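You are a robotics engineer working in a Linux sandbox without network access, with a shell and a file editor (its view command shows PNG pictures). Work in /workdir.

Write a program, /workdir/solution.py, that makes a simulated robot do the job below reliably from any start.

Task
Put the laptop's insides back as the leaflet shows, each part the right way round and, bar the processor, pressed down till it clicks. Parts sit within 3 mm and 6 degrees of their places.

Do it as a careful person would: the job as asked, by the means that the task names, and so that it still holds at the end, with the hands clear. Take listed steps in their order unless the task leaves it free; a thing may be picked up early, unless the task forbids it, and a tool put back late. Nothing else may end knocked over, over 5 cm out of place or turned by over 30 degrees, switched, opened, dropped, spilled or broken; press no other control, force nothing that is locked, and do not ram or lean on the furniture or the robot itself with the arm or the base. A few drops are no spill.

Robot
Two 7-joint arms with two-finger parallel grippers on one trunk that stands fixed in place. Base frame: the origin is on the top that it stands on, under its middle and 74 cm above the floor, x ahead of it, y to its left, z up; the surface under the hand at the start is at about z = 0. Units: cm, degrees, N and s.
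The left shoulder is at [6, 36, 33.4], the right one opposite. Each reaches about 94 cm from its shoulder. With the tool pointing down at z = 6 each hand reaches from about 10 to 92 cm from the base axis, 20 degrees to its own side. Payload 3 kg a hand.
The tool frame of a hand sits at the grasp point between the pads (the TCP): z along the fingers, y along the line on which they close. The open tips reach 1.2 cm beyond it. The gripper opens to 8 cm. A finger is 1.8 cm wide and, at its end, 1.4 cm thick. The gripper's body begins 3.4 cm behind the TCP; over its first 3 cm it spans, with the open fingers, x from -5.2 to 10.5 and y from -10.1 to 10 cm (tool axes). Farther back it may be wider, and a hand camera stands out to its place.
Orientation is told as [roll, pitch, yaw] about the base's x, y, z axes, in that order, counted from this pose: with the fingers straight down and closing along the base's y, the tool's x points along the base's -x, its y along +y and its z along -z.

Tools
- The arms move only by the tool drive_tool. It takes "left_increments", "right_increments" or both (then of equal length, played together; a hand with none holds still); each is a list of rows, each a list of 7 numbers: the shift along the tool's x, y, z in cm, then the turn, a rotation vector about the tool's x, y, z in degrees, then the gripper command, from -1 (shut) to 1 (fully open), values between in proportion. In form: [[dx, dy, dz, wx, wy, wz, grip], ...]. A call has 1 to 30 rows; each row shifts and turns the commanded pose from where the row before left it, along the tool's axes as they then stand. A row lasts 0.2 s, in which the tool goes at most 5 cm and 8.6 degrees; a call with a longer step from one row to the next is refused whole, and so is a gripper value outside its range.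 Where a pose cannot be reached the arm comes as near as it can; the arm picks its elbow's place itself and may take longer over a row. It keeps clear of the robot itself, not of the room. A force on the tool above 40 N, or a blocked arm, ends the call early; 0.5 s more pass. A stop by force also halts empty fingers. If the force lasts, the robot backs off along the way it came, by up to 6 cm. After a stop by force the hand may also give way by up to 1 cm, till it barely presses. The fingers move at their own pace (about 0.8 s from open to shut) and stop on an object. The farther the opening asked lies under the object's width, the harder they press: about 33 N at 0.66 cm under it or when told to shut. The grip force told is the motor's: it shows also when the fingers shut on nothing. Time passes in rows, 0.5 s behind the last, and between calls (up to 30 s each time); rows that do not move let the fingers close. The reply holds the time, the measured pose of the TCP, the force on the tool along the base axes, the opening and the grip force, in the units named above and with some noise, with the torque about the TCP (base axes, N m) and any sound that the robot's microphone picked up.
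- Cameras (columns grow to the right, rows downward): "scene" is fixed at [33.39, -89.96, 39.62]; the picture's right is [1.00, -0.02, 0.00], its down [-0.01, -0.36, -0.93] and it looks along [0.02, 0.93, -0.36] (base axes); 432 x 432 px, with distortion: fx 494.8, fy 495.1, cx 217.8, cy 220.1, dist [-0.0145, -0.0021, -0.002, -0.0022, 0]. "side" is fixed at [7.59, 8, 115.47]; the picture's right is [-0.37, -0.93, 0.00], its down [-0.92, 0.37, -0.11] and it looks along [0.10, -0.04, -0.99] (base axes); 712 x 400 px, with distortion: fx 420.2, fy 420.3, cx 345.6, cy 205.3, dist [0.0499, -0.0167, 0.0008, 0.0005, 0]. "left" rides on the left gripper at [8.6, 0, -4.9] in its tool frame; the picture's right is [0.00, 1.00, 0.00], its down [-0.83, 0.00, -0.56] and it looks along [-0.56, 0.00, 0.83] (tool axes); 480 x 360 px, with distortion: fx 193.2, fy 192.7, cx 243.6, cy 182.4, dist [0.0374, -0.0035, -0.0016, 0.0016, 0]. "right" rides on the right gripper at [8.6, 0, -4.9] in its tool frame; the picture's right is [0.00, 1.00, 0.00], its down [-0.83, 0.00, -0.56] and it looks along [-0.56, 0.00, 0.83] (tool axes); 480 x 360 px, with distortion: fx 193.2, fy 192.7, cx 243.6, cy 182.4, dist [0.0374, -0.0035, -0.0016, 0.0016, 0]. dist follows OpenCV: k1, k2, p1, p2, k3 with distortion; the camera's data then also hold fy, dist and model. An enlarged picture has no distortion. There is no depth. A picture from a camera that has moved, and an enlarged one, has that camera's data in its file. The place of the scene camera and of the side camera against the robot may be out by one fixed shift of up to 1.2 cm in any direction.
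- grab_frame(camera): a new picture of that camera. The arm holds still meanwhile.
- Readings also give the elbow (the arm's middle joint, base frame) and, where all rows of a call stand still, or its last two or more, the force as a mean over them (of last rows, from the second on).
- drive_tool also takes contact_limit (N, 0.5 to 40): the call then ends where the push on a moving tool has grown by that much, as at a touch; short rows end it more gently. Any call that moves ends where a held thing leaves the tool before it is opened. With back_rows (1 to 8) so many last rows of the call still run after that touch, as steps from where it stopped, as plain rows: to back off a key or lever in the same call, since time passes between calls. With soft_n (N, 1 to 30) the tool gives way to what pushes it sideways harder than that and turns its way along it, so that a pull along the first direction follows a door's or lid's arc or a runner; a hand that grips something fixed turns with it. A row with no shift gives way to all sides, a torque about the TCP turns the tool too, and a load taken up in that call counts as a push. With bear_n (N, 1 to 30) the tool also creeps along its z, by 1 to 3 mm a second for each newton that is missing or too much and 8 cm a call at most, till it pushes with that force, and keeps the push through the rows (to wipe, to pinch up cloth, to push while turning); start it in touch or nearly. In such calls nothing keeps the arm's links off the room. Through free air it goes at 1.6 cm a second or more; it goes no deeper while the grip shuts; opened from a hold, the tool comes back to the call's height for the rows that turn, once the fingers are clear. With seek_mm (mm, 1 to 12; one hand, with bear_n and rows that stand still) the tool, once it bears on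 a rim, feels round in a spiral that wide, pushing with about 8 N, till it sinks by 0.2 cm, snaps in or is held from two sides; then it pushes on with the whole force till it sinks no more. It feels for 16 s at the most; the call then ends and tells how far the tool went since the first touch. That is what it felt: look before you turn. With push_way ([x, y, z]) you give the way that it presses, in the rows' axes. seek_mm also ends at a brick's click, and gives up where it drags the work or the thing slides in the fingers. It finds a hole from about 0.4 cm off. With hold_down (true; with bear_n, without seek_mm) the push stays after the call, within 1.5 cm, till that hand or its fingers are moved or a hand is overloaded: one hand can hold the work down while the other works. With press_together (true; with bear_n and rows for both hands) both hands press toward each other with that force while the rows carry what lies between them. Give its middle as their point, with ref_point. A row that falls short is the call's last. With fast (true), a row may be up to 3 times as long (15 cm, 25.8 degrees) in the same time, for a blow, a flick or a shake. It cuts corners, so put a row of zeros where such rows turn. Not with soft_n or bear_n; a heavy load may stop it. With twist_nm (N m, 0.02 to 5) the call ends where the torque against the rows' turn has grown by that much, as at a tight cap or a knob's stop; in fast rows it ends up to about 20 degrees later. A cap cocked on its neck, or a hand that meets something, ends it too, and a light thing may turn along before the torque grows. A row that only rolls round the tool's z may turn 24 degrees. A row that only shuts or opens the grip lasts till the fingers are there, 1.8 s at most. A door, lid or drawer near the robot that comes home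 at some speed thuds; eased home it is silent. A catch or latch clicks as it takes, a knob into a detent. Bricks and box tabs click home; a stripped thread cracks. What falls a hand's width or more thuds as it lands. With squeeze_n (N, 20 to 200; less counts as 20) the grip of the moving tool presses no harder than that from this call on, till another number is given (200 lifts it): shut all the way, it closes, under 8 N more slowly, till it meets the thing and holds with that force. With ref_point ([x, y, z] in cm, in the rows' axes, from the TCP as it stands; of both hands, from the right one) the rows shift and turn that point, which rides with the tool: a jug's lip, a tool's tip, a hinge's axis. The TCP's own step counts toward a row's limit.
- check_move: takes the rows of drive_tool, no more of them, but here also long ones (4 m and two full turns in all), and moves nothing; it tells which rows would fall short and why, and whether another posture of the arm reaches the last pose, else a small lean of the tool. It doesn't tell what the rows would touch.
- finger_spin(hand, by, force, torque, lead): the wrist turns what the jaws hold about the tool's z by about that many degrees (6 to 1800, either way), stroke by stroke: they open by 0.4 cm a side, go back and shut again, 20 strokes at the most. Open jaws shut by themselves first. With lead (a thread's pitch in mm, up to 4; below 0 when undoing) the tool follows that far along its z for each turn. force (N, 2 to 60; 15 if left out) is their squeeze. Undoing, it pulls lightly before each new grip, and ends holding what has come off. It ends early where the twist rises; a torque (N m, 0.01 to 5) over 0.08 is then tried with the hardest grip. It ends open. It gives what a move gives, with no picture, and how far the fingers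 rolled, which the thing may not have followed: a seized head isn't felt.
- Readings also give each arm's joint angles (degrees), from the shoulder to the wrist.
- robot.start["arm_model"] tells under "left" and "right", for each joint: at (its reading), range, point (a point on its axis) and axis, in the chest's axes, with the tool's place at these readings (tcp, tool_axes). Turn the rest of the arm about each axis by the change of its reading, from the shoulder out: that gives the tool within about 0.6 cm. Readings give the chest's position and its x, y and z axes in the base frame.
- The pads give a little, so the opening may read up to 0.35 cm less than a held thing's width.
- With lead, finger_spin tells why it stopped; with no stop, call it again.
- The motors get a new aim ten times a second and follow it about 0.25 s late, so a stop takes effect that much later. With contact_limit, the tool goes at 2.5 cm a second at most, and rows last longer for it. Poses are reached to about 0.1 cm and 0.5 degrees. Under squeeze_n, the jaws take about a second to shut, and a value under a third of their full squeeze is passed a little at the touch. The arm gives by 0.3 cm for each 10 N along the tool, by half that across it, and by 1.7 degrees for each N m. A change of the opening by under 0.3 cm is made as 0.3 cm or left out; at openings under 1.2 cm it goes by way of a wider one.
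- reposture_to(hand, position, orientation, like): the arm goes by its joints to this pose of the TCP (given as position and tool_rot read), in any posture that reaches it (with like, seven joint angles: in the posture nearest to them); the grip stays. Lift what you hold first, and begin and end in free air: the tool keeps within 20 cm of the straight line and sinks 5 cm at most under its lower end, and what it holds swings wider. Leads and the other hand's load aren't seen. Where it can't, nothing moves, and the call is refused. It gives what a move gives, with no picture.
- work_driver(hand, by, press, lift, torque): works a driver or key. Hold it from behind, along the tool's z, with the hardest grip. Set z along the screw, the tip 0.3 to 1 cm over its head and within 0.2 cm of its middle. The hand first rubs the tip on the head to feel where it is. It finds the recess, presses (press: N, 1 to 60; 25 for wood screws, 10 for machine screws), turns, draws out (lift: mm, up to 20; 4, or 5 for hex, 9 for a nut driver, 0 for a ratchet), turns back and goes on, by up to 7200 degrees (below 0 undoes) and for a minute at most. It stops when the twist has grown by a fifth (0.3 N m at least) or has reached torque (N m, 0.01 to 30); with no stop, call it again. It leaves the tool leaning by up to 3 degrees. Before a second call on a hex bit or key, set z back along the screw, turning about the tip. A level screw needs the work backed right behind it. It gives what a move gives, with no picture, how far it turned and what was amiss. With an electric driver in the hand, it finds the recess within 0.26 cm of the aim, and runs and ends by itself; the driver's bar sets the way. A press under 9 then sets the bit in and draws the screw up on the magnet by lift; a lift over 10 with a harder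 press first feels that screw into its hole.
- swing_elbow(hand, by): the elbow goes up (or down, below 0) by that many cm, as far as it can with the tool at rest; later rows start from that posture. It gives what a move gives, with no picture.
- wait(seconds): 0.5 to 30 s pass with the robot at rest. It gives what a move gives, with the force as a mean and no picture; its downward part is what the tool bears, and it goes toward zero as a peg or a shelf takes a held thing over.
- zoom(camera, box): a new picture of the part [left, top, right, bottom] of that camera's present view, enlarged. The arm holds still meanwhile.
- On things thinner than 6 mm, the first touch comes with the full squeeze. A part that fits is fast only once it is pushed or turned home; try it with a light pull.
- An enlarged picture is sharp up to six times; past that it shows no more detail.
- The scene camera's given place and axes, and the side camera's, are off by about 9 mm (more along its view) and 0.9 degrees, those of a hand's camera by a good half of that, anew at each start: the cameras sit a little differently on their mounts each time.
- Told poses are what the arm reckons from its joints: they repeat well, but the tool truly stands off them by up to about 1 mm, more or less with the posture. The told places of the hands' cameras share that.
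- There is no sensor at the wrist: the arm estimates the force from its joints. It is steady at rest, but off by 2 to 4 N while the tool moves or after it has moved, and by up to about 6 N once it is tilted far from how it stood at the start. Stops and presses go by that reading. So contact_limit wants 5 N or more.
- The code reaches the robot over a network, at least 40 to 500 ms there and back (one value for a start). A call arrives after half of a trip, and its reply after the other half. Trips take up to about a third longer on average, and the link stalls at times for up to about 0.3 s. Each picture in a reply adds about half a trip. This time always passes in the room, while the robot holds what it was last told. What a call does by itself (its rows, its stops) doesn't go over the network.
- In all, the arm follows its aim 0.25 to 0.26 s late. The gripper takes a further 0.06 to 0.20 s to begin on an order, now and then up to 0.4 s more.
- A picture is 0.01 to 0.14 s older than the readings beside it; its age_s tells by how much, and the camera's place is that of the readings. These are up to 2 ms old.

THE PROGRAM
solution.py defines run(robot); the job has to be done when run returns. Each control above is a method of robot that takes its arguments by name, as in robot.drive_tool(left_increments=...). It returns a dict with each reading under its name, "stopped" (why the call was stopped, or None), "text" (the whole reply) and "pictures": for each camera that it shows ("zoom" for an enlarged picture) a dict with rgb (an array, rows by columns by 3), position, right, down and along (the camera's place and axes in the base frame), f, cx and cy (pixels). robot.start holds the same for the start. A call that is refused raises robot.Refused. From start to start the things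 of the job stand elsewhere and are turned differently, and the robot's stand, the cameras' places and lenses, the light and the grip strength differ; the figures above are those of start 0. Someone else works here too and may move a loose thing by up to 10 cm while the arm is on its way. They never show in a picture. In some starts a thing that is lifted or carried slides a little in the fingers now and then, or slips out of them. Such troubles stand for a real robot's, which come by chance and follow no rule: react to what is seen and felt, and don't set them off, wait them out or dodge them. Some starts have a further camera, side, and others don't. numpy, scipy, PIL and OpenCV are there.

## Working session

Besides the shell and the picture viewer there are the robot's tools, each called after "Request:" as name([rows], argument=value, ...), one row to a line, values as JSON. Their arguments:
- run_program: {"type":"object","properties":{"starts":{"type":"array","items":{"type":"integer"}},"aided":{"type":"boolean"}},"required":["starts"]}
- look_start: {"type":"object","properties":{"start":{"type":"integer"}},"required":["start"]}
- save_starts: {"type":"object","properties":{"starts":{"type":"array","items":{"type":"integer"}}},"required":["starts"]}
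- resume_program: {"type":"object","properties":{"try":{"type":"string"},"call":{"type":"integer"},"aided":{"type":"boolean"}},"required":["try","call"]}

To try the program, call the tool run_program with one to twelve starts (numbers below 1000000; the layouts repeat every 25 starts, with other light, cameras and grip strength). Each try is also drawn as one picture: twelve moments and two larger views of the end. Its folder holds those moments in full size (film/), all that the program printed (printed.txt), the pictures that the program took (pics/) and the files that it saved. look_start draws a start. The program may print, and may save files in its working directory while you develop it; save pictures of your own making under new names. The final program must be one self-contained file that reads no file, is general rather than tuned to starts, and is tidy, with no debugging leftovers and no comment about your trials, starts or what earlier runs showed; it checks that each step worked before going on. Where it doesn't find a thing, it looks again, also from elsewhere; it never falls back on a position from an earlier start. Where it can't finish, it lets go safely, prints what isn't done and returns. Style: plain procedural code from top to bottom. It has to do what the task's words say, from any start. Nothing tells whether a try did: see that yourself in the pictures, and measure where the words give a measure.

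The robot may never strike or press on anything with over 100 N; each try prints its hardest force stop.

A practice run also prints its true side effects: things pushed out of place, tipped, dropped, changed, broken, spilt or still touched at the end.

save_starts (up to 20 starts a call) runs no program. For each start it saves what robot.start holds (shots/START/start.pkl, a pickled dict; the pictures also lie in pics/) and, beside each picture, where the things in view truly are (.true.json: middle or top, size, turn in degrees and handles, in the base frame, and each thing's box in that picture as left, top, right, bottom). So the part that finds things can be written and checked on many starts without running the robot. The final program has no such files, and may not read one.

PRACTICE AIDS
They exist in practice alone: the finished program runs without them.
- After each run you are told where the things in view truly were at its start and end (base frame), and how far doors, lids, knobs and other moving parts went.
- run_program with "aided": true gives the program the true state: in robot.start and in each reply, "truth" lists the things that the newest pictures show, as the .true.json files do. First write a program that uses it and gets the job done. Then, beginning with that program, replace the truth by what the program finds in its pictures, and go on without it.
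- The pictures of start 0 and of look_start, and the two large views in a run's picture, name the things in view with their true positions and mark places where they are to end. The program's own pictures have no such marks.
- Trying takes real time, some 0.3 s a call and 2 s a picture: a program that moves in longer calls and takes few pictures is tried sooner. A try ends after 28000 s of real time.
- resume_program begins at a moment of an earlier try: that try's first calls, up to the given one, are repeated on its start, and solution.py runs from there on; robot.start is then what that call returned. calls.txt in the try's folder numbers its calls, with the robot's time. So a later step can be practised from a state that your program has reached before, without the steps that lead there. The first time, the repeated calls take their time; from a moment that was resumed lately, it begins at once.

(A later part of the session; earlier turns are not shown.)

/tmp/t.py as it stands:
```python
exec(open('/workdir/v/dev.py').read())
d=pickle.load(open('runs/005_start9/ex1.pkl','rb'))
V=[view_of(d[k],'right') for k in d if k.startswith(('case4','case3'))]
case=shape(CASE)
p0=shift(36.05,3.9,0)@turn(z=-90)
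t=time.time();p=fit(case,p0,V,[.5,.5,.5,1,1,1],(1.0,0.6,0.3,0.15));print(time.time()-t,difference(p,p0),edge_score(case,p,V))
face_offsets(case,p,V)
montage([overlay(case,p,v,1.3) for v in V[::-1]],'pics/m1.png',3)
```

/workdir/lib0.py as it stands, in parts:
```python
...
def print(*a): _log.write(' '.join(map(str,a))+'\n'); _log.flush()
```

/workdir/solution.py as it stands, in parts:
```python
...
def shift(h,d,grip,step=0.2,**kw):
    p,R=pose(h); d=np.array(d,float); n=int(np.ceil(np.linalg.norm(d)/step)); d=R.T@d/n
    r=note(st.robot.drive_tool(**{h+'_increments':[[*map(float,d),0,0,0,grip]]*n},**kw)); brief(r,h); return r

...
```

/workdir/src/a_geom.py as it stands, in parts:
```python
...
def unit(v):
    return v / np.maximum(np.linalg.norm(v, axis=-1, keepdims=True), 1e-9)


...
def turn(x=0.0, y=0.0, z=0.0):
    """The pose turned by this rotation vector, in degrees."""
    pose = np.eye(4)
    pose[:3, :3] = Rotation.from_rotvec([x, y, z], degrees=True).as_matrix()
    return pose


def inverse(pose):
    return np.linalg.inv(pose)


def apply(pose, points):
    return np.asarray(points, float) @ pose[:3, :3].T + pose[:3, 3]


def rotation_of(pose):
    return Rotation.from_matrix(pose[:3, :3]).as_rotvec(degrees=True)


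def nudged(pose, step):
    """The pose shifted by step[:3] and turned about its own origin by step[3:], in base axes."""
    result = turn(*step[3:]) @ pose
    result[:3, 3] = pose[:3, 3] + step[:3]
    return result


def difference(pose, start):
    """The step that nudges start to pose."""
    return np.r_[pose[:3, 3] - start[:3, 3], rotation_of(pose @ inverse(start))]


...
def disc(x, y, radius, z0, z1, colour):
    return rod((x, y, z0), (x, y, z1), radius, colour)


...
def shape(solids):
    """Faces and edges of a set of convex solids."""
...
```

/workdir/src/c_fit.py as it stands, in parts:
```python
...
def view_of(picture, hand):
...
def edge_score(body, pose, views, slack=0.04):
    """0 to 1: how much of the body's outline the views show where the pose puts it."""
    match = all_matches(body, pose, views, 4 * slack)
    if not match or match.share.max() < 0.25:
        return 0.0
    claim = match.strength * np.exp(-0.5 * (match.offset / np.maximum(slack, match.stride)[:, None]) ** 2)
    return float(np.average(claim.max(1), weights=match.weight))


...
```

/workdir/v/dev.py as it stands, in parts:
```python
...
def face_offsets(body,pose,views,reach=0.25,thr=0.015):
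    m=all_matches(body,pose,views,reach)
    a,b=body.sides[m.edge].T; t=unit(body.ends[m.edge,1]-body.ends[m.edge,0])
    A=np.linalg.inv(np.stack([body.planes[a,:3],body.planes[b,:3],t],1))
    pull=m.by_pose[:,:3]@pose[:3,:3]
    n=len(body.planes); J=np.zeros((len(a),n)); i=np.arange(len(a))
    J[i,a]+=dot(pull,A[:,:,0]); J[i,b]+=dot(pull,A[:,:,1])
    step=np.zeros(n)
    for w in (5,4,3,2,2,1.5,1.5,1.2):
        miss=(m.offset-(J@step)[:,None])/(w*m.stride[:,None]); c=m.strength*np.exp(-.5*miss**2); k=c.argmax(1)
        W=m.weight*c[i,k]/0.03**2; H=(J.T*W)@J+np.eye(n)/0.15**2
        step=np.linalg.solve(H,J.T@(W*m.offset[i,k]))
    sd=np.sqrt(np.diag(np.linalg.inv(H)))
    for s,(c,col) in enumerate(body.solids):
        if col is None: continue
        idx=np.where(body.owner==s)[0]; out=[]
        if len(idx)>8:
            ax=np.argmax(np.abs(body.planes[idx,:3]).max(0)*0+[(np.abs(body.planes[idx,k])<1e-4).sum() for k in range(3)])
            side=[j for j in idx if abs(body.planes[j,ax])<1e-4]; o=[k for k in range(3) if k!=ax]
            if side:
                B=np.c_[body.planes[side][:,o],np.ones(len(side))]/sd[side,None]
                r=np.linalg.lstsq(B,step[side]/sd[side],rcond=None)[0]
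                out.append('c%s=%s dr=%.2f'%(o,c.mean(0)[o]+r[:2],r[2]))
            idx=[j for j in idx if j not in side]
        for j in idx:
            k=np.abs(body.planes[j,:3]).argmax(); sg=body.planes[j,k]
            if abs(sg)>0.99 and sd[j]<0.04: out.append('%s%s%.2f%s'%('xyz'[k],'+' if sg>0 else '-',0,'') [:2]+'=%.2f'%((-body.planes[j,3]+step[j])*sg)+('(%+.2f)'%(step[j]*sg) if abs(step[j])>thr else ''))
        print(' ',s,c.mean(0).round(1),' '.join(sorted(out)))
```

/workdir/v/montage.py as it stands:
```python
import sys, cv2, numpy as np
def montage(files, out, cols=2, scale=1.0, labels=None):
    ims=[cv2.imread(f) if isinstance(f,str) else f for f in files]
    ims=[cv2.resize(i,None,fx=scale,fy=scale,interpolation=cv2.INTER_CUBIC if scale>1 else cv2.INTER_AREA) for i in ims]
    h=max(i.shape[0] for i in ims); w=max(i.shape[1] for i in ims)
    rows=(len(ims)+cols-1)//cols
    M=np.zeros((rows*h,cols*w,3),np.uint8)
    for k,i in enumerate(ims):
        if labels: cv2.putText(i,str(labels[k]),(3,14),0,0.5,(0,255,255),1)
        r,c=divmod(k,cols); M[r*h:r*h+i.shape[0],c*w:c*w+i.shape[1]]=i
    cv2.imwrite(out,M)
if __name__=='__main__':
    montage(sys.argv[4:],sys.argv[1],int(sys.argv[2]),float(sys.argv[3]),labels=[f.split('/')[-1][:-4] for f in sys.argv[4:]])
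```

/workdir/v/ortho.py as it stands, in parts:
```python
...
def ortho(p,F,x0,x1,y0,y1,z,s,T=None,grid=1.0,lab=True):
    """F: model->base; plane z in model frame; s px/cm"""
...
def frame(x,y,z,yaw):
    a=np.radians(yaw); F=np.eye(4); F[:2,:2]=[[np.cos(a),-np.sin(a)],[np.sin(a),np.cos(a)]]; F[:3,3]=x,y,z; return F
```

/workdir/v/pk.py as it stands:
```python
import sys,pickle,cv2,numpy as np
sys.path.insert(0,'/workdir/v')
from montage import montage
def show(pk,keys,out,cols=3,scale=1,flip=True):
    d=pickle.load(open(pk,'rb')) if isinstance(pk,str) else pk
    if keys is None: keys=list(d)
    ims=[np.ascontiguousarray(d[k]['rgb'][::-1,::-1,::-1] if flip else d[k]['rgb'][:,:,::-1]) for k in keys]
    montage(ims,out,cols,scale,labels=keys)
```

```bash
cd /workdir; sed -i 's/match.share.max() < 0.25/match.share.sum() < 0.3/' src/c_fit.py; python3 - <<'E'
s=open('v/dev.py').read()
s=s.replace("""'%s%s%.2f%s'%('xyz'[k],'+' if sg>0 else '-',0,'') [:2]+""","""'xyz'[k]+('1' if sg>0 else '0')+""")
s=s.replace("'c%s=%s dr=%.2f'%(o,","'c%s=%s dr=%.2f'%(''.join('xyz'[k] for k in o),")
s=s.replace("""out.append('c%s=%s dr=%.2f'%(''.join('xyz'[k] for k in o),c.mean(0)[o]+r[:2],r[2]))""","""out.append('c{}={} dr={:.2f}'.format(''.join('xyz'[k] for k in o),c.mean(0)[o]+r[:2],r[2]))""")
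open('v/dev.py','w').write(s)
E
python3 /tmp/t.py
```

```text
0.44365930557250977 [-0.02  0.01 -0.25  0.19  0.01 -0.  ] 0.5121969483301456
  0 [0.  0.  0.5] x1=17.14(+0.14) y1=12.06(+0.06)
  1 [-0.   0.   1.1] cxy=[-0.01  0.05] dr=0.06
  2 [  0.  -11.1   1.4] 
  3 [ 0.  11.1  1.4] y0=11.01(+0.05) y1=11.24(+0.04)
  4 [-15.9   0.    1.4] x0=-16.01 x1=-15.77
  5 [15.9  0.   1.4] x0=15.80(+0.04) x1=16.02(+0.02)
  6 [-16.5 -11.5   1. ] cxy=[-16.5 -11.5] dr=0.00
  7 [-16.5  11.5   1. ] cxy=[-16.54  11.52] dr=0.01
  8 [ 16.5 -11.5   1. ] cxy=[ 16.5 -11.5] dr=0.00
  9 [16.5 11.5  1. ] cxy=[16.56 11.53] dr=0.01
  10 [-16.4  -2.5   1.4] y0=-3.41 y1=-1.58(+0.02)
  11 [16.4 -2.5  1.4] x0=15.81(+0.11) x1=17.06(-0.04) y0=-3.42(-0.02) y1=-1.62(-0.02)
  12 [-6.4  9.5  1.4] cxy=[-6.44  9.53] dr=-0.00
  13 [9.4 5.  1.4] cxy=[9.36 5.05] dr=0.01
  14 [1.8 0.3 1.4] cxy=[1.78 0.33] dr=-0.00
  15 [-12.6   9.6   1.2] x1=-11.03(-0.03) y0=8.92(+0.02) y1=10.22(+0.02)
  24 [13.1  9.6  1.2] x0=11.62(+0.04) x1=14.73(+0.05) y0=8.93(+0.03) y1=10.25(+0.05)
  33 [-12.2   2.2   1.2] x1=-9.47(-0.04) y0=-0.57(-0.02) y1=4.98(+0.03)
  42 [14.6  5.8  1.2] x0=13.67(-0.16) x1=15.54(+0.21) y0=5.15 y1=6.63(+0.18)
  51 [14.   1.   1.2] x0=12.64 x1=15.33 y0=-0.99 y1=2.99(+0.09)
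  60 [-14.3  -6.6   1.2] x1=-13.42 y1=-4.20(+0.05)
  69 [14.3 -6.6  1.2] x0=13.43 x1=15.15(+0.03) y1=-4.10(+0.15)
  78 [-8.1 -6.1  1.2] x0=-11.97(+0.02) x1=-4.26(+0.03) y0=-8.76(-0.04) y1=-3.42 z1=1.17(-0.13)
  87 [ 4.4 -6.1  1.2] x0=-2.99 x1=11.94(+0.04) y0=-8.77(-0.05) y1=-3.44(-0.02) z1=1.15(-0.15)
```

```bash
cd /workdir; python3 -c "
import sys; sys.path.insert(0,'v')
from pk import show
import pickle
d=pickle.load(open('runs/007_start9/ex1.pkl','rb'))
for k in d:
    print(k, [round(float(x),1) for x in d[k]['position']] if 'position' in d[k] else d[k], [round(float(x),2) for x in d[k]['along']] if 'along' in d[k] else '', round(d[k]['f']) if 'f' in d[k] else '')
show(d,[k for k in d if 'rgb' in d[k]][:6],'pics/m1.png',3,1.2,flip=False)
"; cat runs/007_start9/calls.txt | tail -30 | tr '\n' ';'; ls runs/007_start9; head -c 1500 runs/007_start9/printed.txt
```

```text
g1 [34.9, 27.4, 9.4] [0.0, -0.98, -0.19] 193
g1z [34.9, 27.4, 9.4] [0.0, -0.98, -0.19] 468
g2z [34.9, 27.4, 9.4] [0.0, -0.98, -0.19] 468
g3z [34.9, 27.4, 9.4] [0.0, -0.98, -0.19] 931
g4z [34.9, 27.4, 9.4] [0.0, -0.98, -0.19] 931
p1 [33.3, 9.4, 10.7] [0.57, 0.01, -0.82] 770
7 13.5 s drive_tool;8 13.7 s zoom;9 15.4 s drive_tool;10 16.4 s drive_tool;11 18.1 s wait;12 18.4 s zoom;13 21.7 s drive_tool;14 22.0 s zoom;15 26.1 s drive_tool;16 27.6 s drive_tool;17 28.7 s drive_tool;18 32.4 s drive_tool;19 33.6 s wait;20 34.7 s drive_tool;21 36.6 s drive_tool;22 37.6 s drive_tool;23 41.4 s drive_tool;24 42.7 s wait;25 44.0 s drive_tool;26 46.0 s drive_tool;27 47.1 s drive_tool;28 47.4 s grab_frame;29 51.1 s drive_tool;30 52.3 s wait;31 52.6 s grab_frame;32 57.5 s drive_tool;33 57.7 s grab_frame;34 59.3 s drive_tool;35 59.5 s zoom;36 59.9 s grab_frame;calls.txt
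ex1.pkl
film
film.png
pics
printed.txt
solution.py
32.4 [38.05, 2.95, 2.44] [0.0, -0.1, -0.2] F [-1.2, 1.6, 1.3] w 0.0 22.3 stopped in row 15 (right hand): the force on the tool changed by as much as was asked; the commanded pose now lies on the row's line, as far along as the tool got ["stopped in row 15 (right hand): the force on the tool changed by as much as was asked; the commanded pose now lies on the row's line, as far along as the tool got"]
33.6 [38.05, 2.95, 2.44] [0.0, -0.1, -0.2] F [-1.3, 1.7, 1.2] w 0.0 22.9 None []
41.4 [20.05, 3.04, 1.24] [-0.1, 0.3, 0.3] F [0.2, 0.4, -0.1] w 0.0 23.0 stopped in row 15 (right hand): the force on the tool changed by as much as was asked; the commanded pose now lies on the row's line, as far along as the tool got ["stopped in row 15 (right hand): the force on the tool changed by as much as was asked; the commanded pose now lies on the row's line, as far along as the tool got"]
42.7 [20.06, 3.04, 1.24] [-0.1, 0.3, 0.3] F [0.0, 0.3, -0.2] w 0.0 22.7 None []
[([41.8, 11.4, 1.1], -125.0, 0, [0.9, 1.2])]
51.1 [41.86, 11.39, 2.47] [0.2, -0.2, 0.4] F [-0.9, 0.8, 1.6] w 0.0 22.9 stopped in row 14 (right hand): the force on the tool changed by as much as was asked; the commanded pose now lies on the row's line, as far along as the tool got ["stopped in row 14 (right hand): the force on the tool changed by as much as was asked; the commanded pose now lies on the row's line, as far along as the tool got"]
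52.3 [41.86, 11.39, 2.47] [0.2, -0.2, 0.4] F [-0.7, 0.9, 1.5] w 0.0 22.4 None []
[([41
```

View /workdir/pics/m1.png

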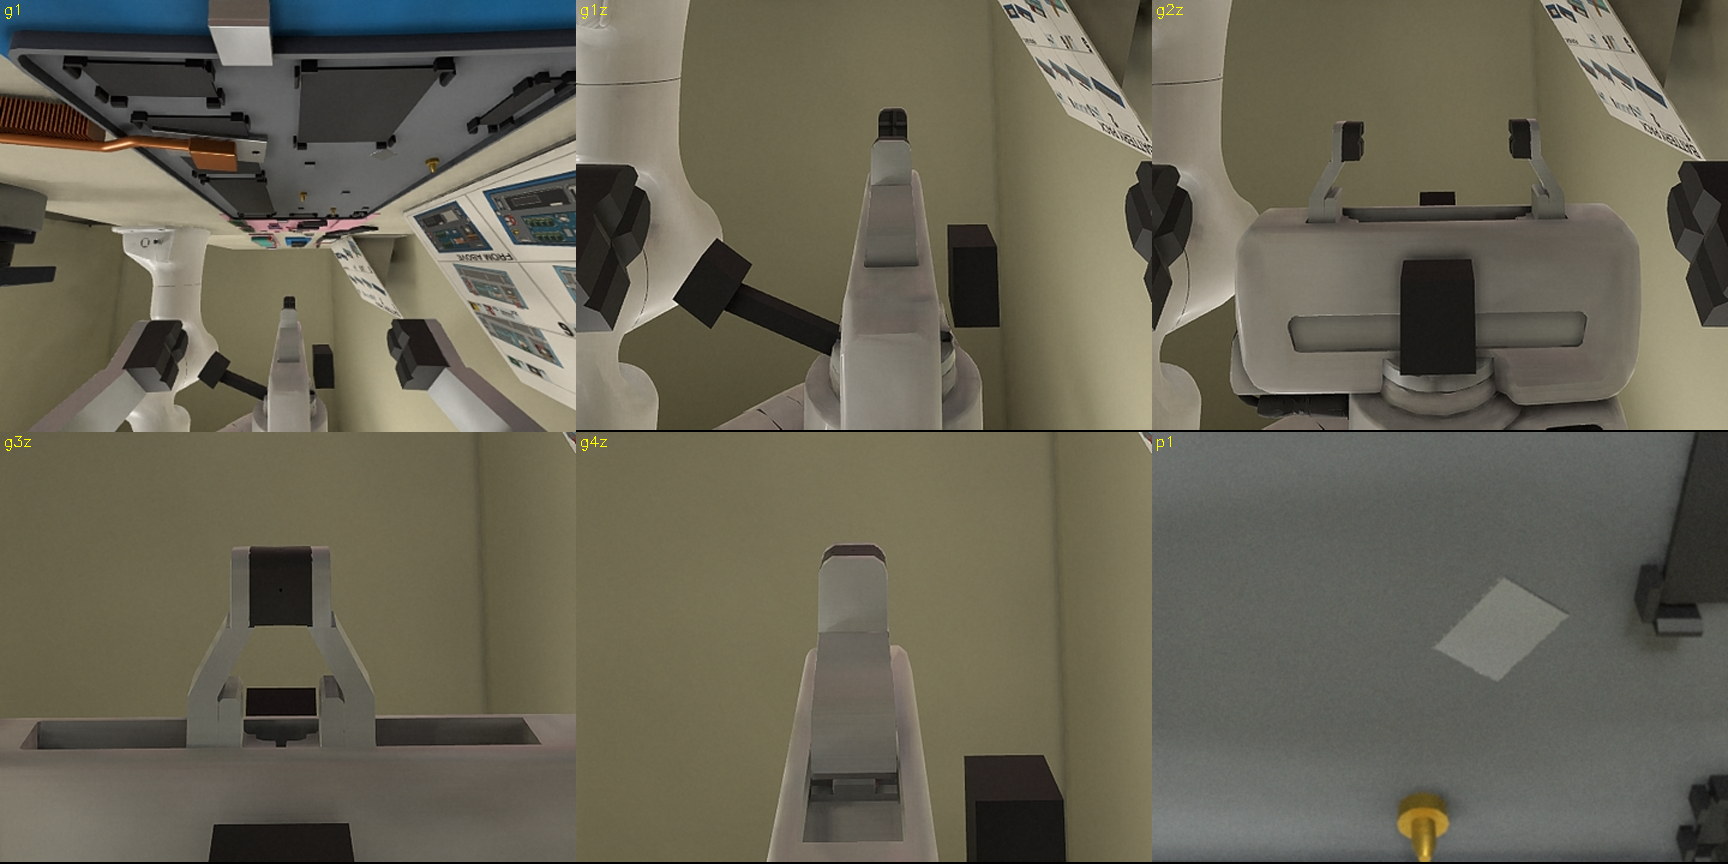

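```bash
cd /workdir; ls src v
cat > src/d_arm.py <<'E'
# ---------------------------------------------------------------- the arms

HANDS = ("right", "left")
SIDE = {"right": -1, "left": 1}
JOINT_RANGE = np.array([[-164, 164], [-99, 99], [-164, 164], [6, 174], [-164, 164], [-33, 179], [-209, 119]])
TIP = 1.24  # from the grasp point to the fingertips
CAMERA = np.array([[0, -0.83, -0.56, 8.6], [1, 0, 0, 0], [0, -0.56, 0.83, -4.9], [0, 0, 0, 1]])
DOWN = turn(y=180)
ROBOT = Record(api=None, now=None, opening={"left": 8.0, "right": 8.0}, held={"left": None, "right": None}, heard=[])


class Trouble(Exception):
    """A step did not go as it should."""


def call(control, **arguments):
    reply = getattr(ROBOT.api, control)(**arguments)
    if "time_s" in reply and "left_position" in reply:
        ROBOT.now = reply
    ROBOT.heard += [line for line in reply["text"].splitlines() if line.startswith("sound")]
    return reply


def tool_pose(hand):
    pose = shift(*ROBOT.now[hand + "_position"])
    pose[:3, :3] = Rotation.from_euler("xyz", ROBOT.now[hand + "_tool_rot"], degrees=True).as_matrix()
    return pose @ DOWN


def pointing(place, yaw, pitch=0.0):
    """Tool pose with the fingers down; pitch swings them toward the camera's side."""
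    return shift(*place) @ turn(z=yaw) @ turn(y=pitch) @ DOWN


def shoulder(hand):
    return np.array([6.0, 36.0 * SIDE[hand], 33.4])


def bearing(hand, place):
    return np.degrees(np.arctan2(*(place - shoulder(hand))[1::-1]))


def signed_angle(a, b, axis):
    return np.degrees(np.arctan2(dot(np.cross(a, b), axis), dot(a, b)))


def posture(hand, pose):
    """The easiest elbow-up posture that reaches the tool pose, or None."""
    base, mirror = shoulder(hand), -SIDE[hand]
    x, y, z = pose[:3, :3].T
    roll = np.arange(-200, 111, 5.0)
    outward = np.outer(-np.cos(np.radians(roll)), x) + np.outer(np.sin(np.radians(mirror * roll)), y)
    wrist = pose[:3, 3] - 20.7 * z - 8.8 * outward
    wrist_axis = np.cross(outward, z)
    span = np.linalg.norm(base - wrist, axis=1)
    home = (base - wrist) / span[:, None]
    upper, fore = np.hypot(31.6, 8.25), np.hypot(38.4, 8.25)
    upper_crank, fore_crank = np.arctan2(8.25, 31.6), np.arctan2(8.25, 38.4)
    flat = home - dot(home, wrist_axis)[:, None] * wrist_axis
    with np.errstate(invalid="ignore", divide="ignore"):
        bend = np.pi + upper_crank + fore_crank - np.arccos((upper ** 2 + fore ** 2 - span ** 2) / (2 * upper * fore))
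        opening = np.arccos((fore ** 2 + span ** 2 - upper ** 2) / (2 * fore * span)) + fore_crank
        cosine = (np.cos(opening) / np.linalg.norm(flat, axis=1))[:, None]
        back = unit(flat) * cosine + np.cross(wrist_axis, unit(flat)) * np.sqrt(1 - cosine ** 2)
        elbow_axis = unit(np.cross(home, back))
        elbow = wrist + 38.4 * back - 8.25 * np.cross(elbow_axis, back)
        rising = unit(elbow - base) * np.cos(upper_crank) - np.cross(elbow_axis, unit(elbow - base)) * np.sin(upper_crank)
        facing = unit(np.cross(elbow_axis, UP) * [1, 1, 0])
        lean = np.sign(dot(rising, facing))[:, None]
        heading = unit(lean * rising * [1, 1, 0] + 0.02 * facing)
        joints = np.c_[mirror * np.degrees(np.arctan2(heading[:, 1], heading[:, 0])),
                       lean[:, 0] * np.degrees(np.arccos(rising[:, 2])),
                       mirror * signed_angle(np.cross(UP, heading), elbow_axis, rising), np.degrees(bend),
                       mirror * signed_angle(elbow_axis, wrist_axis, -back), signed_angle(-back, z, wrist_axis), roll]
    margin = np.minimum(joints - JOINT_RANGE[:, 0], JOINT_RANGE[:, 1] - joints)
    swing = np.degrees(np.abs(np.arcsin(elbow_axis[:, 2])))
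    strain = swing / 25 + np.sum(np.maximum(0, 1 - margin / 25) ** 2, axis=1) + np.maximum(0, 75 - joints[:, 3]) / 20
    clear = np.min([np.linalg.norm((wrist - shoulder(other))[:, :2], axis=1) for other in HANDS], axis=0) > 16
    possible = (margin.min(1) > 3) & (joints[:, 3] > 45) & (swing < 35) & (wrist[:, 2] > 9) & clear
    if not possible.any():
        return None
    best = np.argmin(np.where(possible, strain, np.inf))
    return Record(joints=joints[best], elbow=elbow[best], wrist=wrist[best], strain=strain[best])


def rows_along(hand, start, poses, pace=4.5, swing=8.0):
    rows = []
    for goal in poses:
        distance, angle = gap(goal, start)
        count = int(max(1, np.ceil(distance / pace), np.ceil(angle / swing)))
        step = difference(goal, start) / count
        for _ in range(count):
            rows.append([*map(float, np.r_[step[:3] @ start[:3, :3], step[3:] @ start[:3, :3]]), ROBOT.opening[hand] / 4 - 1])
            start = nudged(start, step)
    return rows


def drive(hand, *poses, pace=4.5, **options):
    """Moves the tool straight through the poses. Tells why it was stopped, if it was."""
    rows = rows_along(hand, tool_pose(hand), poses, pace)
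    for first in range(0, len(rows), 30):
        stopped = call("drive_tool", **{hand + "_increments": rows[first:first + 30]}, **options)["stopped"]
        if stopped:
            return stopped
    return None


def set_fingers(hand, opening, **options):
    ROBOT.opening[hand] = float(np.clip(opening, 0, 8))
    call("drive_tool", **{hand + "_increments": [[0, 0, 0, 0, 0, 0, ROBOT.opening[hand] / 4 - 1]]}, **options)
    return ROBOT.now[hand + "_grip_width"]


def look(hand, target, width):
    """An enlarged picture that takes in about that many cm round the target."""
    local = apply(inverse(tool_pose(hand) @ CAMERA), target)
    half = int(np.clip(97 * width / max(local[2], 1) * np.linalg.norm(local) / max(local[2], 1), 40, 236)) // 4 * 4
    extent = np.array([half, half * 3 // 4])
    middle = np.clip([242, 181] + 193 * local[:2] / max(local[2], 1), extent, [480, 360] - extent).astype(int)
    reply = call("zoom", camera=hand, box=[*map(int, middle - extent), *map(int, middle + extent)])
    return view_of(reply["pictures"]["zoom"], hand)
E
cat > src/x_test.py <<'E'
_log=open('log.txt','w')
def print(*a): _log.write(' '.join(map(str,a))+'\n'); _log.flush()
np.set_printoptions(precision=1,suppress=True,linewidth=170)
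def state(h,goal=None):
    q=posture(h,goal) if goal is not None else None
    print(ROBOT.now['time_s'],'gap',np.array(gap(tool_pose(h),goal)) if goal is not None else '','q',np.array(ROBOT.now[h+'_joint angles']),'E',np.array(ROBOT.now[h+'_elbow']),'| ik',q and q.joints,q and q.elbow)
def run(robot):
    ROBOT.api=robot; ROBOT.now=robot.start
    drive('left',pointing((34,62,38),0))
    h='right'
    for pl,yaw,pitch in [((40,-10,15),90,0),((40,-10,15),170,0),((30,-20,12),60,40),((25,-30,12),20,45),((25,-30,12),20,60),((40,-50,12),-60,0),((45,10,10),-30,20),((20,0,10),120,0),((20,-12,10),60,30)]:
        g=pointing(pl,yaw,pitch)
        r=robot.check_move(right_increments=rows_along(h,tool_pose(h),[g],100,170)); print(list(r),r['text'][:400])
        print(drive(h,g)); state(h,g)
    for pl,yaw,pitch in [((20,-12,10),60,30),((45,-50,15),-100,0),((40,10,15),200,0),((18,-36,12),0,45)]:
        g=pointing(pl,yaw,pitch); q=posture(h,g)
        rpy=Rotation.from_matrix((g@DOWN)[:3,:3]).as_euler('xyz',degrees=True)
        try:
            r=call('reposture_to',hand=h,position=list(pl),orientation=list(rpy),like=list(q.joints)); print([l for l in r['text'].split('\n') if not l.startswith(('left','right','chest'))]); state(h,g)
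        except Exception as e: print('ref',repr(e))
    r=call('zoom',camera=h,box=[100,100,200,175]); print(list(r),r['text'])
E
cat > v/build <<'E'
#!/bin/bash
# v/build [experiment]  -> solution.py
cd /workdir
python3 - "$@" <<'P'
import sys,glob
fs=sorted(glob.glob('src/[a-w]_*.py'))+['src/x_%s.py'%a for a in sys.argv[1:]]
open('solution.py','w').write('\n\n'.join(open(f).read() for f in fs))
P
python3 -c "import ast;ast.parse(open('solution.py').read())"
E
chmod +x v/build; v/build test
```

```text
src:
a_geom.py
b_models.py
c_fit.py

v:
dev.py
last
m1.png
m2.png
montage.py
ortho.py
pk.py
```

Request:
run_program(starts=[0], aided=true)

```text
start 0: the program ran to its end; ended at 39 s after 23 calls; force stops 0; side effects: none; picture: runs/022_start0/film.png
truly, at the start (base frame, cm): processor middle [22.9, -0.1, 0.8], turned -69.0 degrees; main board middle [55.4, 33.0, 1.4], turned -177.0 degrees; cooling fan middle [24.3, 43.0, 1.2], turned 67.0 degrees; hard drive middle [12.0, 21.6, 0.4], turned -71.0 degrees; flat battery middle [46.4, -33.1, 1.1], turned 103.0 degrees; speaker middle [37.6, -19.4, 0.8], turned -97.0 degrees; speaker middle [38.9, -22.7, 1.4], turned -90.0 degrees; lid hinge middle [29.0, -22.0, 0.8], turned 137.0 degrees; lid hinge middle [39.0, -44.3, 0.6], turned -171.0 degrees; power jack middle [42.0, 20.9, 1.6], turned -178.0 degrees; port board middle [33.3, -31.7, 1.3], turned -97.0 degrees; memory stick middle [24.6, -20.0, 1.0], turned -90.0 degrees; memory stick middle [24.6, -30.2, 1.0], turned -90.0 degrees; radio card middle [31.4, -25.0, 1.0], turned -90.0 degrees; coin cell middle [34.8, -36.7, 0.4], turned -94.0 degrees; heat sink middle [36.2, 52.3, 1.0], turned -142.0 degrees
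truly, at the end (base frame, cm): processor middle [22.9, -0.1, 0.8], turned -69.0 degrees; main board middle [55.4, 33.0, 1.4], turned -177.0 degrees; cooling fan middle [24.3, 43.0, 1.2], turned 67.0 degrees; hard drive middle [12.0, 21.6, 0.4], turned -71.0 degrees; flat battery middle [46.4, -33.1, 1.1], turned 103.0 degrees; speaker middle [37.6, -19.4, 0.8], turned -97.0 degrees; speaker middle [38.9, -22.7, 1.4], turned -90.0 degrees; lid hinge middle [29.0, -22.0, 0.8], turned 137.0 degrees; lid hinge middle [39.0, -44.3, 0.6], turned -171.0 degrees; power jack middle [42.0, 20.9, 1.6], turned -178.0 degrees; port board middle [33.3, -31.7, 1.3], turned -97.0 degrees; memory stick middle [24.6, -20.0, 1.0], turned -90.0 degrees; memory stick middle [24.6, -30.2, 1.0], turned -90.0 degrees; radio card middle [31.4, -25.0, 1.0], turned -90.0 degrees; coin cell middle [34.8, -36.7, 0.4], turned -94.0 degrees; heat sink middle [36.2, 52.3, 1.0], turned -142.0 degrees
```

```bash
cd /workdir; v/last | cut -c1-520
```

```text
['stopped', 'text', 'every row is in reach', 'truth', 'pictures'] every row is in reach
None
5.5 gap [0.1 0.2] q [ 26.   -0.6  11.4 151.2   0.6  29.2 -53.3] E [ 12.3 -31.1  65.1] | ik [ -6.2  -1.7  44.1 151.1   3.3  29.5 -55. ] [ 11.7 -30.4  65.1]
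['stopped', 'text', 'every row is in reach', 'truth', 'pictures'] every row is in reach
None
8.1 gap [0.1 0.3] q [  26.2   -0.4   11.4  151.     0.3   29.7 -132.9] E [ 12.3 -31.1  65.1] | ik [  -6.2   -1.7   44.1  151.1    3.3   29.5 -135. ] [ 11.7 -30.4  65.1]
['stopped', 'text', 'every row is in reach', 'truth', 'pictures'] every row is in reach
None
11.8 gap [0.1 0.5] q [ 25.1   3.8  15.4 150.4 -14.3  65.1  -7.9] E [ 14.1 -29.8  64.4] | ik [ 52.3   3.8 -11.4 150.5 -12.6  64.6 -10. ] [ 13.4 -28.9  64.4]
['stopped', 'text', 'every row is in reach', 'truth', 'pictures'] every row is in reach
None
13.4 gap [0.1 0.1] q [ 13.8  -3.2   4.6 161.4  -1.   66.8  -0.8] E [ 12.1 -33.8  65.4] | ik [ 27.1  -3.4  -8.9 161.5  -1.9  66.9   0. ] [ 12.2 -34.4  65.4]
['stopped', 'text', 'every row is in reach', 'truth', 'pictures'] every row is in reach
None
14.5 gap [0.1 0.3] q [ 13.8   8.4   4.7 152.   -1.7  79.4  -0.1] E [ 18.2 -32.3  63.5] | ik [ 15.3   8.6   3.2 152.   -1.6  79.5   0. ] [ 18.3 -32.2  63.4]
['stopped', 'text', 'every row is in reach', 'truth', 'pictures'] every row is in reach
None
17.8 gap [0.1 0.2] q [ -7.9  -3.8 -15.1 162.2  -3.   21.4  39.9] E [ 11.5 -38.9  65.5] | ik [ -8.3  -3.7 -14.9 162.1  -3.4  21.4  40. ] [ 11.5 -39.1  65.4]
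['stopped', 'text', 'every row is in reach', 'truth', 'pictures'] every row is in reach
None
21.4 gap [0.3 0.3] q [ 31.8  31.9  15.1 111.4  16.2  44.3  62.5] E [ 24.8 -21.8  56. ] | ik [ 47.2  31.2  -1.5 110.4  28.1  47.1  55. ] [ 22.1 -18.9  56.1]
['stopped', 'text', 'every row is in reach', 'truth', 'pictures'] every row is in reach
None
25.8 gap [0.1 0.4] q [ 24.7   4.   41.9 158.8  -7.9  18.1 -46.1] E [ 11.2 -27.5  64.5] | ik [ 60.6   3.    7.7 158.6  -1.8  18.4 -50. ] [  9.9 -26.9  64.5]
['stopped', 'text', 'every row is in reach', 'truth', 'pictures'] every row is in reach
None
28.3 gap [0.1 0.4] q [ 22.4   0.9  37.4 157.5  -0.8  52.    0.9] E [ 10.6 -28.7  64.9] | ik [ 56.7   0.6   3.1 157.6  -0.3  51.8   0. ] [ 10.4 -28.6  64.9]
['time_s: 30.0']
30.0 gap [0.1 0.3] q [ 22.3   1.1  37.3 157.3  -1.1  52.1   0.8] E [ 10.8 -28.7  64.9] | ik [ 56.7   0.6   3.1 157.6  -0.3  51.8   0. ] [ 10.4 -28.6  64.9]
['time_s: 32.8']
32.8 gap [0.1 0.3] q [-17.3  -2.4  -2.5 153.5   0.3  29.1  80. ] E [ 12.5 -38.4  65.3] | ik [-22.4  -2.5   2.7 153.6   0.4  28.9  80. ] [ 12.5 -38.2  65.3]
['time_s: 38.8']
38.8 gap [0.1 0.3] q [  48.1   19.     5.5  122.6   -3.1   38.6 -144.1] E [ 17.5 -22.   60.6] | ik [  49.7   19.     3.9  122.6   -2.1   38.5 -145. ] [ 17.3 -21.9  60.6]
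ref AttributeError("'NoneType' object has no attribute 'joints'")
['stopped', 'text', '4.80 times; it has an f, cx and cy of its own', 'truth', 'pictures'] 4.80 times; it has an f, cx and cy of its own
```

```bash
cd /workdir; cat > src/e_room.py <<'E'
# ---------------------------------------------------------------- the room, and moving through it

CELL, CORNER, MAP_SIZE = 0.1, np.array([-20.0, -100.0]), (1150, 1950)
ROOM = Record(fixed=np.zeros(MAP_SIZE, np.float32), case={}, parts=[])


def stamp(heights, body, pose):
    """Raises the height map to the top of the body."""
    planes = body.planes @ inverse(pose)
    for index, (corners, _) in enumerate(body.solids):
        cells = (apply(pose, corners)[:, :2] - CORNER) / CELL
        (x0, y0), (x1, y1) = np.clip([cells.min(0), cells.max(0) + 2], 0, MAP_SIZE).astype(int)
        x, y = CORNER[0] + CELL * np.arange(x0, x1)[:, None], CORNER[1] + CELL * np.arange(y0, y1)
        top, bottom = np.inf, -np.inf
        for a, b, c, d in planes[body.owner == index]:
            level = -(a * x + b * y + d - 0.03 * np.hypot(a, b)) / (c if abs(c) > 1e-6 else 1e-6)
            top, bottom = (np.minimum(top, level), bottom) if c > -1e-6 else (top, np.maximum(bottom, level))
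        heights[x0:x1, y0:y1] = np.maximum(heights[x0:x1, y0:y1], np.where(top > bottom, top, 0))


def height_maps(without=None):
    """A sharp map for the fingers and a widened one for the rest of the hand."""
    heights = ROOM.fixed.copy()
    for part in ROOM.parts:
        if part.pose is not None and part is not without:
            stamp(heights, part.kind.body, part.pose)
    return Record(plain=heights, sharp=cv2.dilate(heights, np.ones((3, 3))), wide=cv2.dilate(heights, np.ones((21, 21))))


def height_at(heights, points):
    cells = np.clip((points[..., :2] - CORNER) / CELL + 0.5, 0, np.array(MAP_SIZE) - 1).astype(int)
    return heights[cells[..., 0], cells[..., 1]]


def room_below(heights, pose, points):
    points = apply(pose, points)
    return float(np.min(points[:, 2] - height_at(heights, points)))


def skin(solids, spacing):
    """Points all over the outside of the solids."""
    found = []
    for corners, _ in solids:
        for a, b, c in corners[ConvexHull(corners).simplices]:
            count = int(np.linalg.norm([a - b, b - c, c - a], axis=1).max() / spacing) + 2
            u, v = np.mgrid[:count + 1, :count + 1].reshape(2, -1, 1) / count
            found.append((a + u * (b - a) + v * (c - a))[(u + v)[:, 0] < 1.001])
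    found = np.concatenate(found)
    return found[np.unique(np.round(found / spacing * 1.2), axis=0, return_index=True)[1]]


def joined(*solids):
    return np.concatenate([corners for corners, _ in solids]), None


FINGER = [joined(box(-0.75, 0.75, 0, 1.4, 1.2, TIP, None), box(-0.9, 0.9, 0, 1.4, -1.0, 1.1, None)),
          joined(box(-0.9, 0.9, 0.8, 1.4, -1.1, -1.0, None), box(-1.05, 1.05, 1.0, 2.7, -3.4, -2.8, None))]
PALM = [joined(box(-1.4, 1.4, -9.8, 9.8, -3.5, -3.4, None), box(-3.1, 3.1, -10.3, 10.3, -12.5, -9, None)),
        box(-5.6, -3, -1.8, 1.8, -11.5, -6, None),
        joined(*[box(x, x + 0.1, -1.5, 1.5, z, z + 0.1, None) for x, z in ((10.5, -5.8), (12.5, -9), (7.6, -7.2), (3, -13))]),
        disc(0, 0, 6.5, -26, -12, None)]
FINGER_POINTS = np.r_[skin(FINGER, 0.25), FINGER[0][0]]
PALM_POINTS = skin(PALM, 1.5)


def finger_points(opening):
    one = FINGER_POINTS + [0, opening / 2, 0]
    return np.r_[one, one * [1, -1, 1]]


def hand_shape(opening):
    fingers = [((corners + [0, opening / 2, 0]) * [1, side, 1], None) for corners, _ in FINGER for side in (-1, 1)]
    return shape(fingers + PALM[:1])


def outer_points(hand):
    """Points on the hand and on what it holds, in the tool frame."""
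    points = np.r_[PALM_POINTS, finger_points(ROBOT.opening[hand])[::12]]
    part = ROBOT.held[hand]
    return points if part is None else np.r_[points, apply(part.in_hand, part.kind.points)]


def heading_of(pose):
    """The tool's turn about the upright, and its lean apart from that turn."""
    lean = pose @ DOWN
    yaw = np.degrees(np.arctan2(lean[1, 0] - lean[0, 1], lean[0, 0] + lean[1, 1]))
    return yaw, rotation_of(turn(z=-yaw) @ lean)


def way_across(hand, start, goal, roll, height):
    """Poses from above start to above goal that keep off the shoulder and within the wrist's range."""
    ends = np.array([start[:3, 3], goal[:3, 3]])
    (yaw, lean), (last_yaw, last_lean) = heading_of(start), heading_of(goal)
    spin = bearing(hand, ends[1]) - bearing(hand, ends[0]) + SIDE[hand] * (roll - ROBOT.now[hand + "_joint angles"][6])
    spin += (last_yaw - yaw - spin + 180) % 360 - 180
    radii = np.linalg.norm((ends - shoulder(hand))[:, :2], axis=1)
    count = int(max(1, np.ceil(np.linalg.norm(ends[1] - ends[0]) / 4), np.ceil(abs(spin) / 7.5)))
    poses = []
    for share in np.linspace(0, 1, count + 1):
        outward = (ends[0] + share * (ends[1] - ends[0]) - shoulder(hand)) * [1, 1, 0]
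        least = min(radii[0] + share * (radii[1] - radii[0]), 34)
        place = (shoulder(hand) + unit(outward) * max(np.linalg.norm(outward), least)) * [1, 1, 0]
        place[2] = max(height, ends[0, 2] + share * (ends[1, 2] - ends[0, 2]))
        poses.append(shift(*place) @ turn(z=yaw + share * spin) @ turn(*(lean + share * (last_lean - lean))) @ DOWN)
    return poses


def arrived(hand, goal):
    distance, angle = gap(tool_pose(hand), goal)
    return distance < 0.7 and angle < 3


def reposture(hand, pose, joints):
    angles = Rotation.from_matrix((pose @ DOWN)[:3, :3]).as_euler("xyz", degrees=True)
    try:
        call("reposture_to", hand=hand, position=list(pose[:3, 3]), orientation=list(angles), like=list(joints))
    except ROBOT.api.Refused as refusal:
        raise Trouble(f"the {hand} arm cannot take up its posture: {refusal}")


def travel(hand, goal, maps=None):
    """Goes up, across and down to the goal, clear of all that is known."""
    maps, stance = maps or height_maps(), posture(hand, goal)
    if stance is None:
        raise Trouble(f"the {hand} hand cannot reach {goal[:3, 3].round()}")
    start, points = tool_pose(hand), outer_points(hand)
    for height in np.arange(3, 45, 2.0):
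        way = way_across(hand, start, goal, stance.joints[6], height)
        if all(room_below(maps.wide, pose, points) > 2.5 for pose in way):
            break
    stopped = drive(hand, *[pose for pose in way if gap(pose, start)[0] > 0.3 or gap(pose, start)[1] > 1] or [goal])
    if not stopped and (not arrived(hand, way[-1]) or np.linalg.norm(ROBOT.now[hand + "_elbow"] - stance.elbow) > 16):
        above = shift(z=max(0, 14 - way[-1][2, 3])) @ way[-1]
        drive(hand, shift(z=max(0, 14 - tool_pose(hand)[2, 3])) @ tool_pose(hand))
        reposture(hand, above, (posture(hand, above) or stance).joints)
    if not stopped and not arrived(hand, goal):
        stopped = drive(hand, goal, pace=2.5)
    if stopped or not arrived(hand, goal):
        raise Trouble(f"the {hand} hand did not get to {goal[:3, 3].round()}: {stopped or 'it fell short'}")


def use(hand):
    """Takes the other hand out of the way."""
    other = HANDS[hand == "right"]
    rest = pointing((36, 62 * SIDE[other], 36), 40 * SIDE[other])
    if gap(tool_pose(other), rest)[0] > 3:
        travel(other, rest)


def aimed_at(target, distance, yaw, pitch):
    """The tool pose whose camera sees the target from that distance, clear of the fingers."""
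    pose = pointing((0, 0, 0), yaw, pitch)
    sight = apply(pose, [-np.sin(np.radians(44)), 0, np.cos(np.radians(44))])
    return shift(*(target - distance * sight - apply(pose, CAMERA[:3, 3]))) @ pose


def within_reach(hand, pose, maps, clearance=2.0):
    return room_below(maps.wide, pose, outer_points(hand)) > clearance and posture(hand, pose)


def line_is_free(maps, eye, target):
    points = target + np.linspace(0.2, 1, 30)[:, None] * (eye - target)
    return bool(np.all(points[:, 2] > height_at(maps.plain, points)))


def vantage(hand, target, distance, maps, sidesteps=(0,), leaning=44, turned=0):
    """Tool poses, side by side, from which to look at the target; None if there are none."""
    choices = sorted((abs(pitch - leaning) / 12 + abs(yaw - turned) / 50, yaw, pitch)
                     for yaw in range(-150, 181, 30) for pitch in (44, 32, 56, 20, 68, 8, 80, -4))
    for _, yaw, pitch in choices:
        middle = aimed_at(target, distance, bearing(hand, target) + yaw, pitch)
        poses = [middle @ shift(y=sidestep) for sidestep in sidesteps]
        stances = [line_is_free(maps, (pose @ CAMERA)[:3, 3], target) and within_reach(hand, pose, maps) for pose in poses]
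        if all(stance and stance.strain < 1.5 for stance in stances):
            return poses
    return None


def picture_of(hand, target, width):
    view = look(hand, target, width)
    view.hiding = [(hand_shape(ROBOT.now[hand + "_grip_width"]), tool_pose(hand))]
    return view
E
python3 - <<'E'
import json,glob,pickle,numpy as np,cv2
# case y per layout from blue mask in the scene camera (rough)
out={}
for n in range(25):
    s=pickle.load(open(f'shots/{n}/start.pkl','rb')); p=s['pictures']['scene']
    import sys; sys.path.insert(0,'v'); import ortho as O
    im,ok=O.ortho(p,np.eye(4),15,60,-45,35,1.0,4,grid=0)
    b=(im[...,0].astype(int)-im[...,2]>55)&ok
    k,lab,stt,c=cv2.connectedComponentsWithStats(cv2.dilate(b.astype('u1'),np.ones((5,5))))
    j=1+np.argmax(stt[1:,2]*stt[1:,3]); x,y,w,h,_=stt[j]
    out[n]=(15+(x+w/2)/4,35-(y+h/2)/4,w/4,h/4)
print({k:tuple(round(float(x),1) for x in v) for k,v in out.items()})
E
```

```text
{0: (41.4, 1.9, 14.8, 34.8), 1: (46.5, -6.9, 2.5, 37.8), 2: (45.5, -17.6, 5.5, 33.8), 3: (26.6, -20.1, 9.2, 33.2), 4: (41.8, -22.1, 14.0, 3.8), 5: (29.4, -8.4, 9.8, 34.2), 6: (27.1, -30.9, 9.2, 11.2), 7: (27.5, 8.5, 8.0, 4.5), 8: (35.0, -2.6, 24.5, 37.2), 9: (25.9, 19.5, 8.8, 7.0), 10: (28.5, 13.6, 7.5, 13.8), 11: (28.6, -18.6, 9.2, 33.2), 12: (49.0, 3.8, 2.0, 33.5), 13: (43.2, -19.1, 15.5, 11.2), 14: (29.4, -25.4, 10.2, 10.8), 15: (29.5, 3.2, 9.5, 36.0), 16: (42.1, -14.6, 14.8, 36.2), 17: (30.9, -30.6, 9.8, 8.2), 18: (24.8, -6.8, 3.5, 34.5), 19: (27.6, 3.8, 9.8, 31.0), 20: (28.1, -18.4, 9.8, 31.2), 21: (42.8, -10.0, 15.0, 37.0), 22: (29.9, -33.1, 8.8, 8.8), 23: (42.5, -18.6, 14.5, 35.2), 24: (27.1, -23.1, 5.8, 19.2)}
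```

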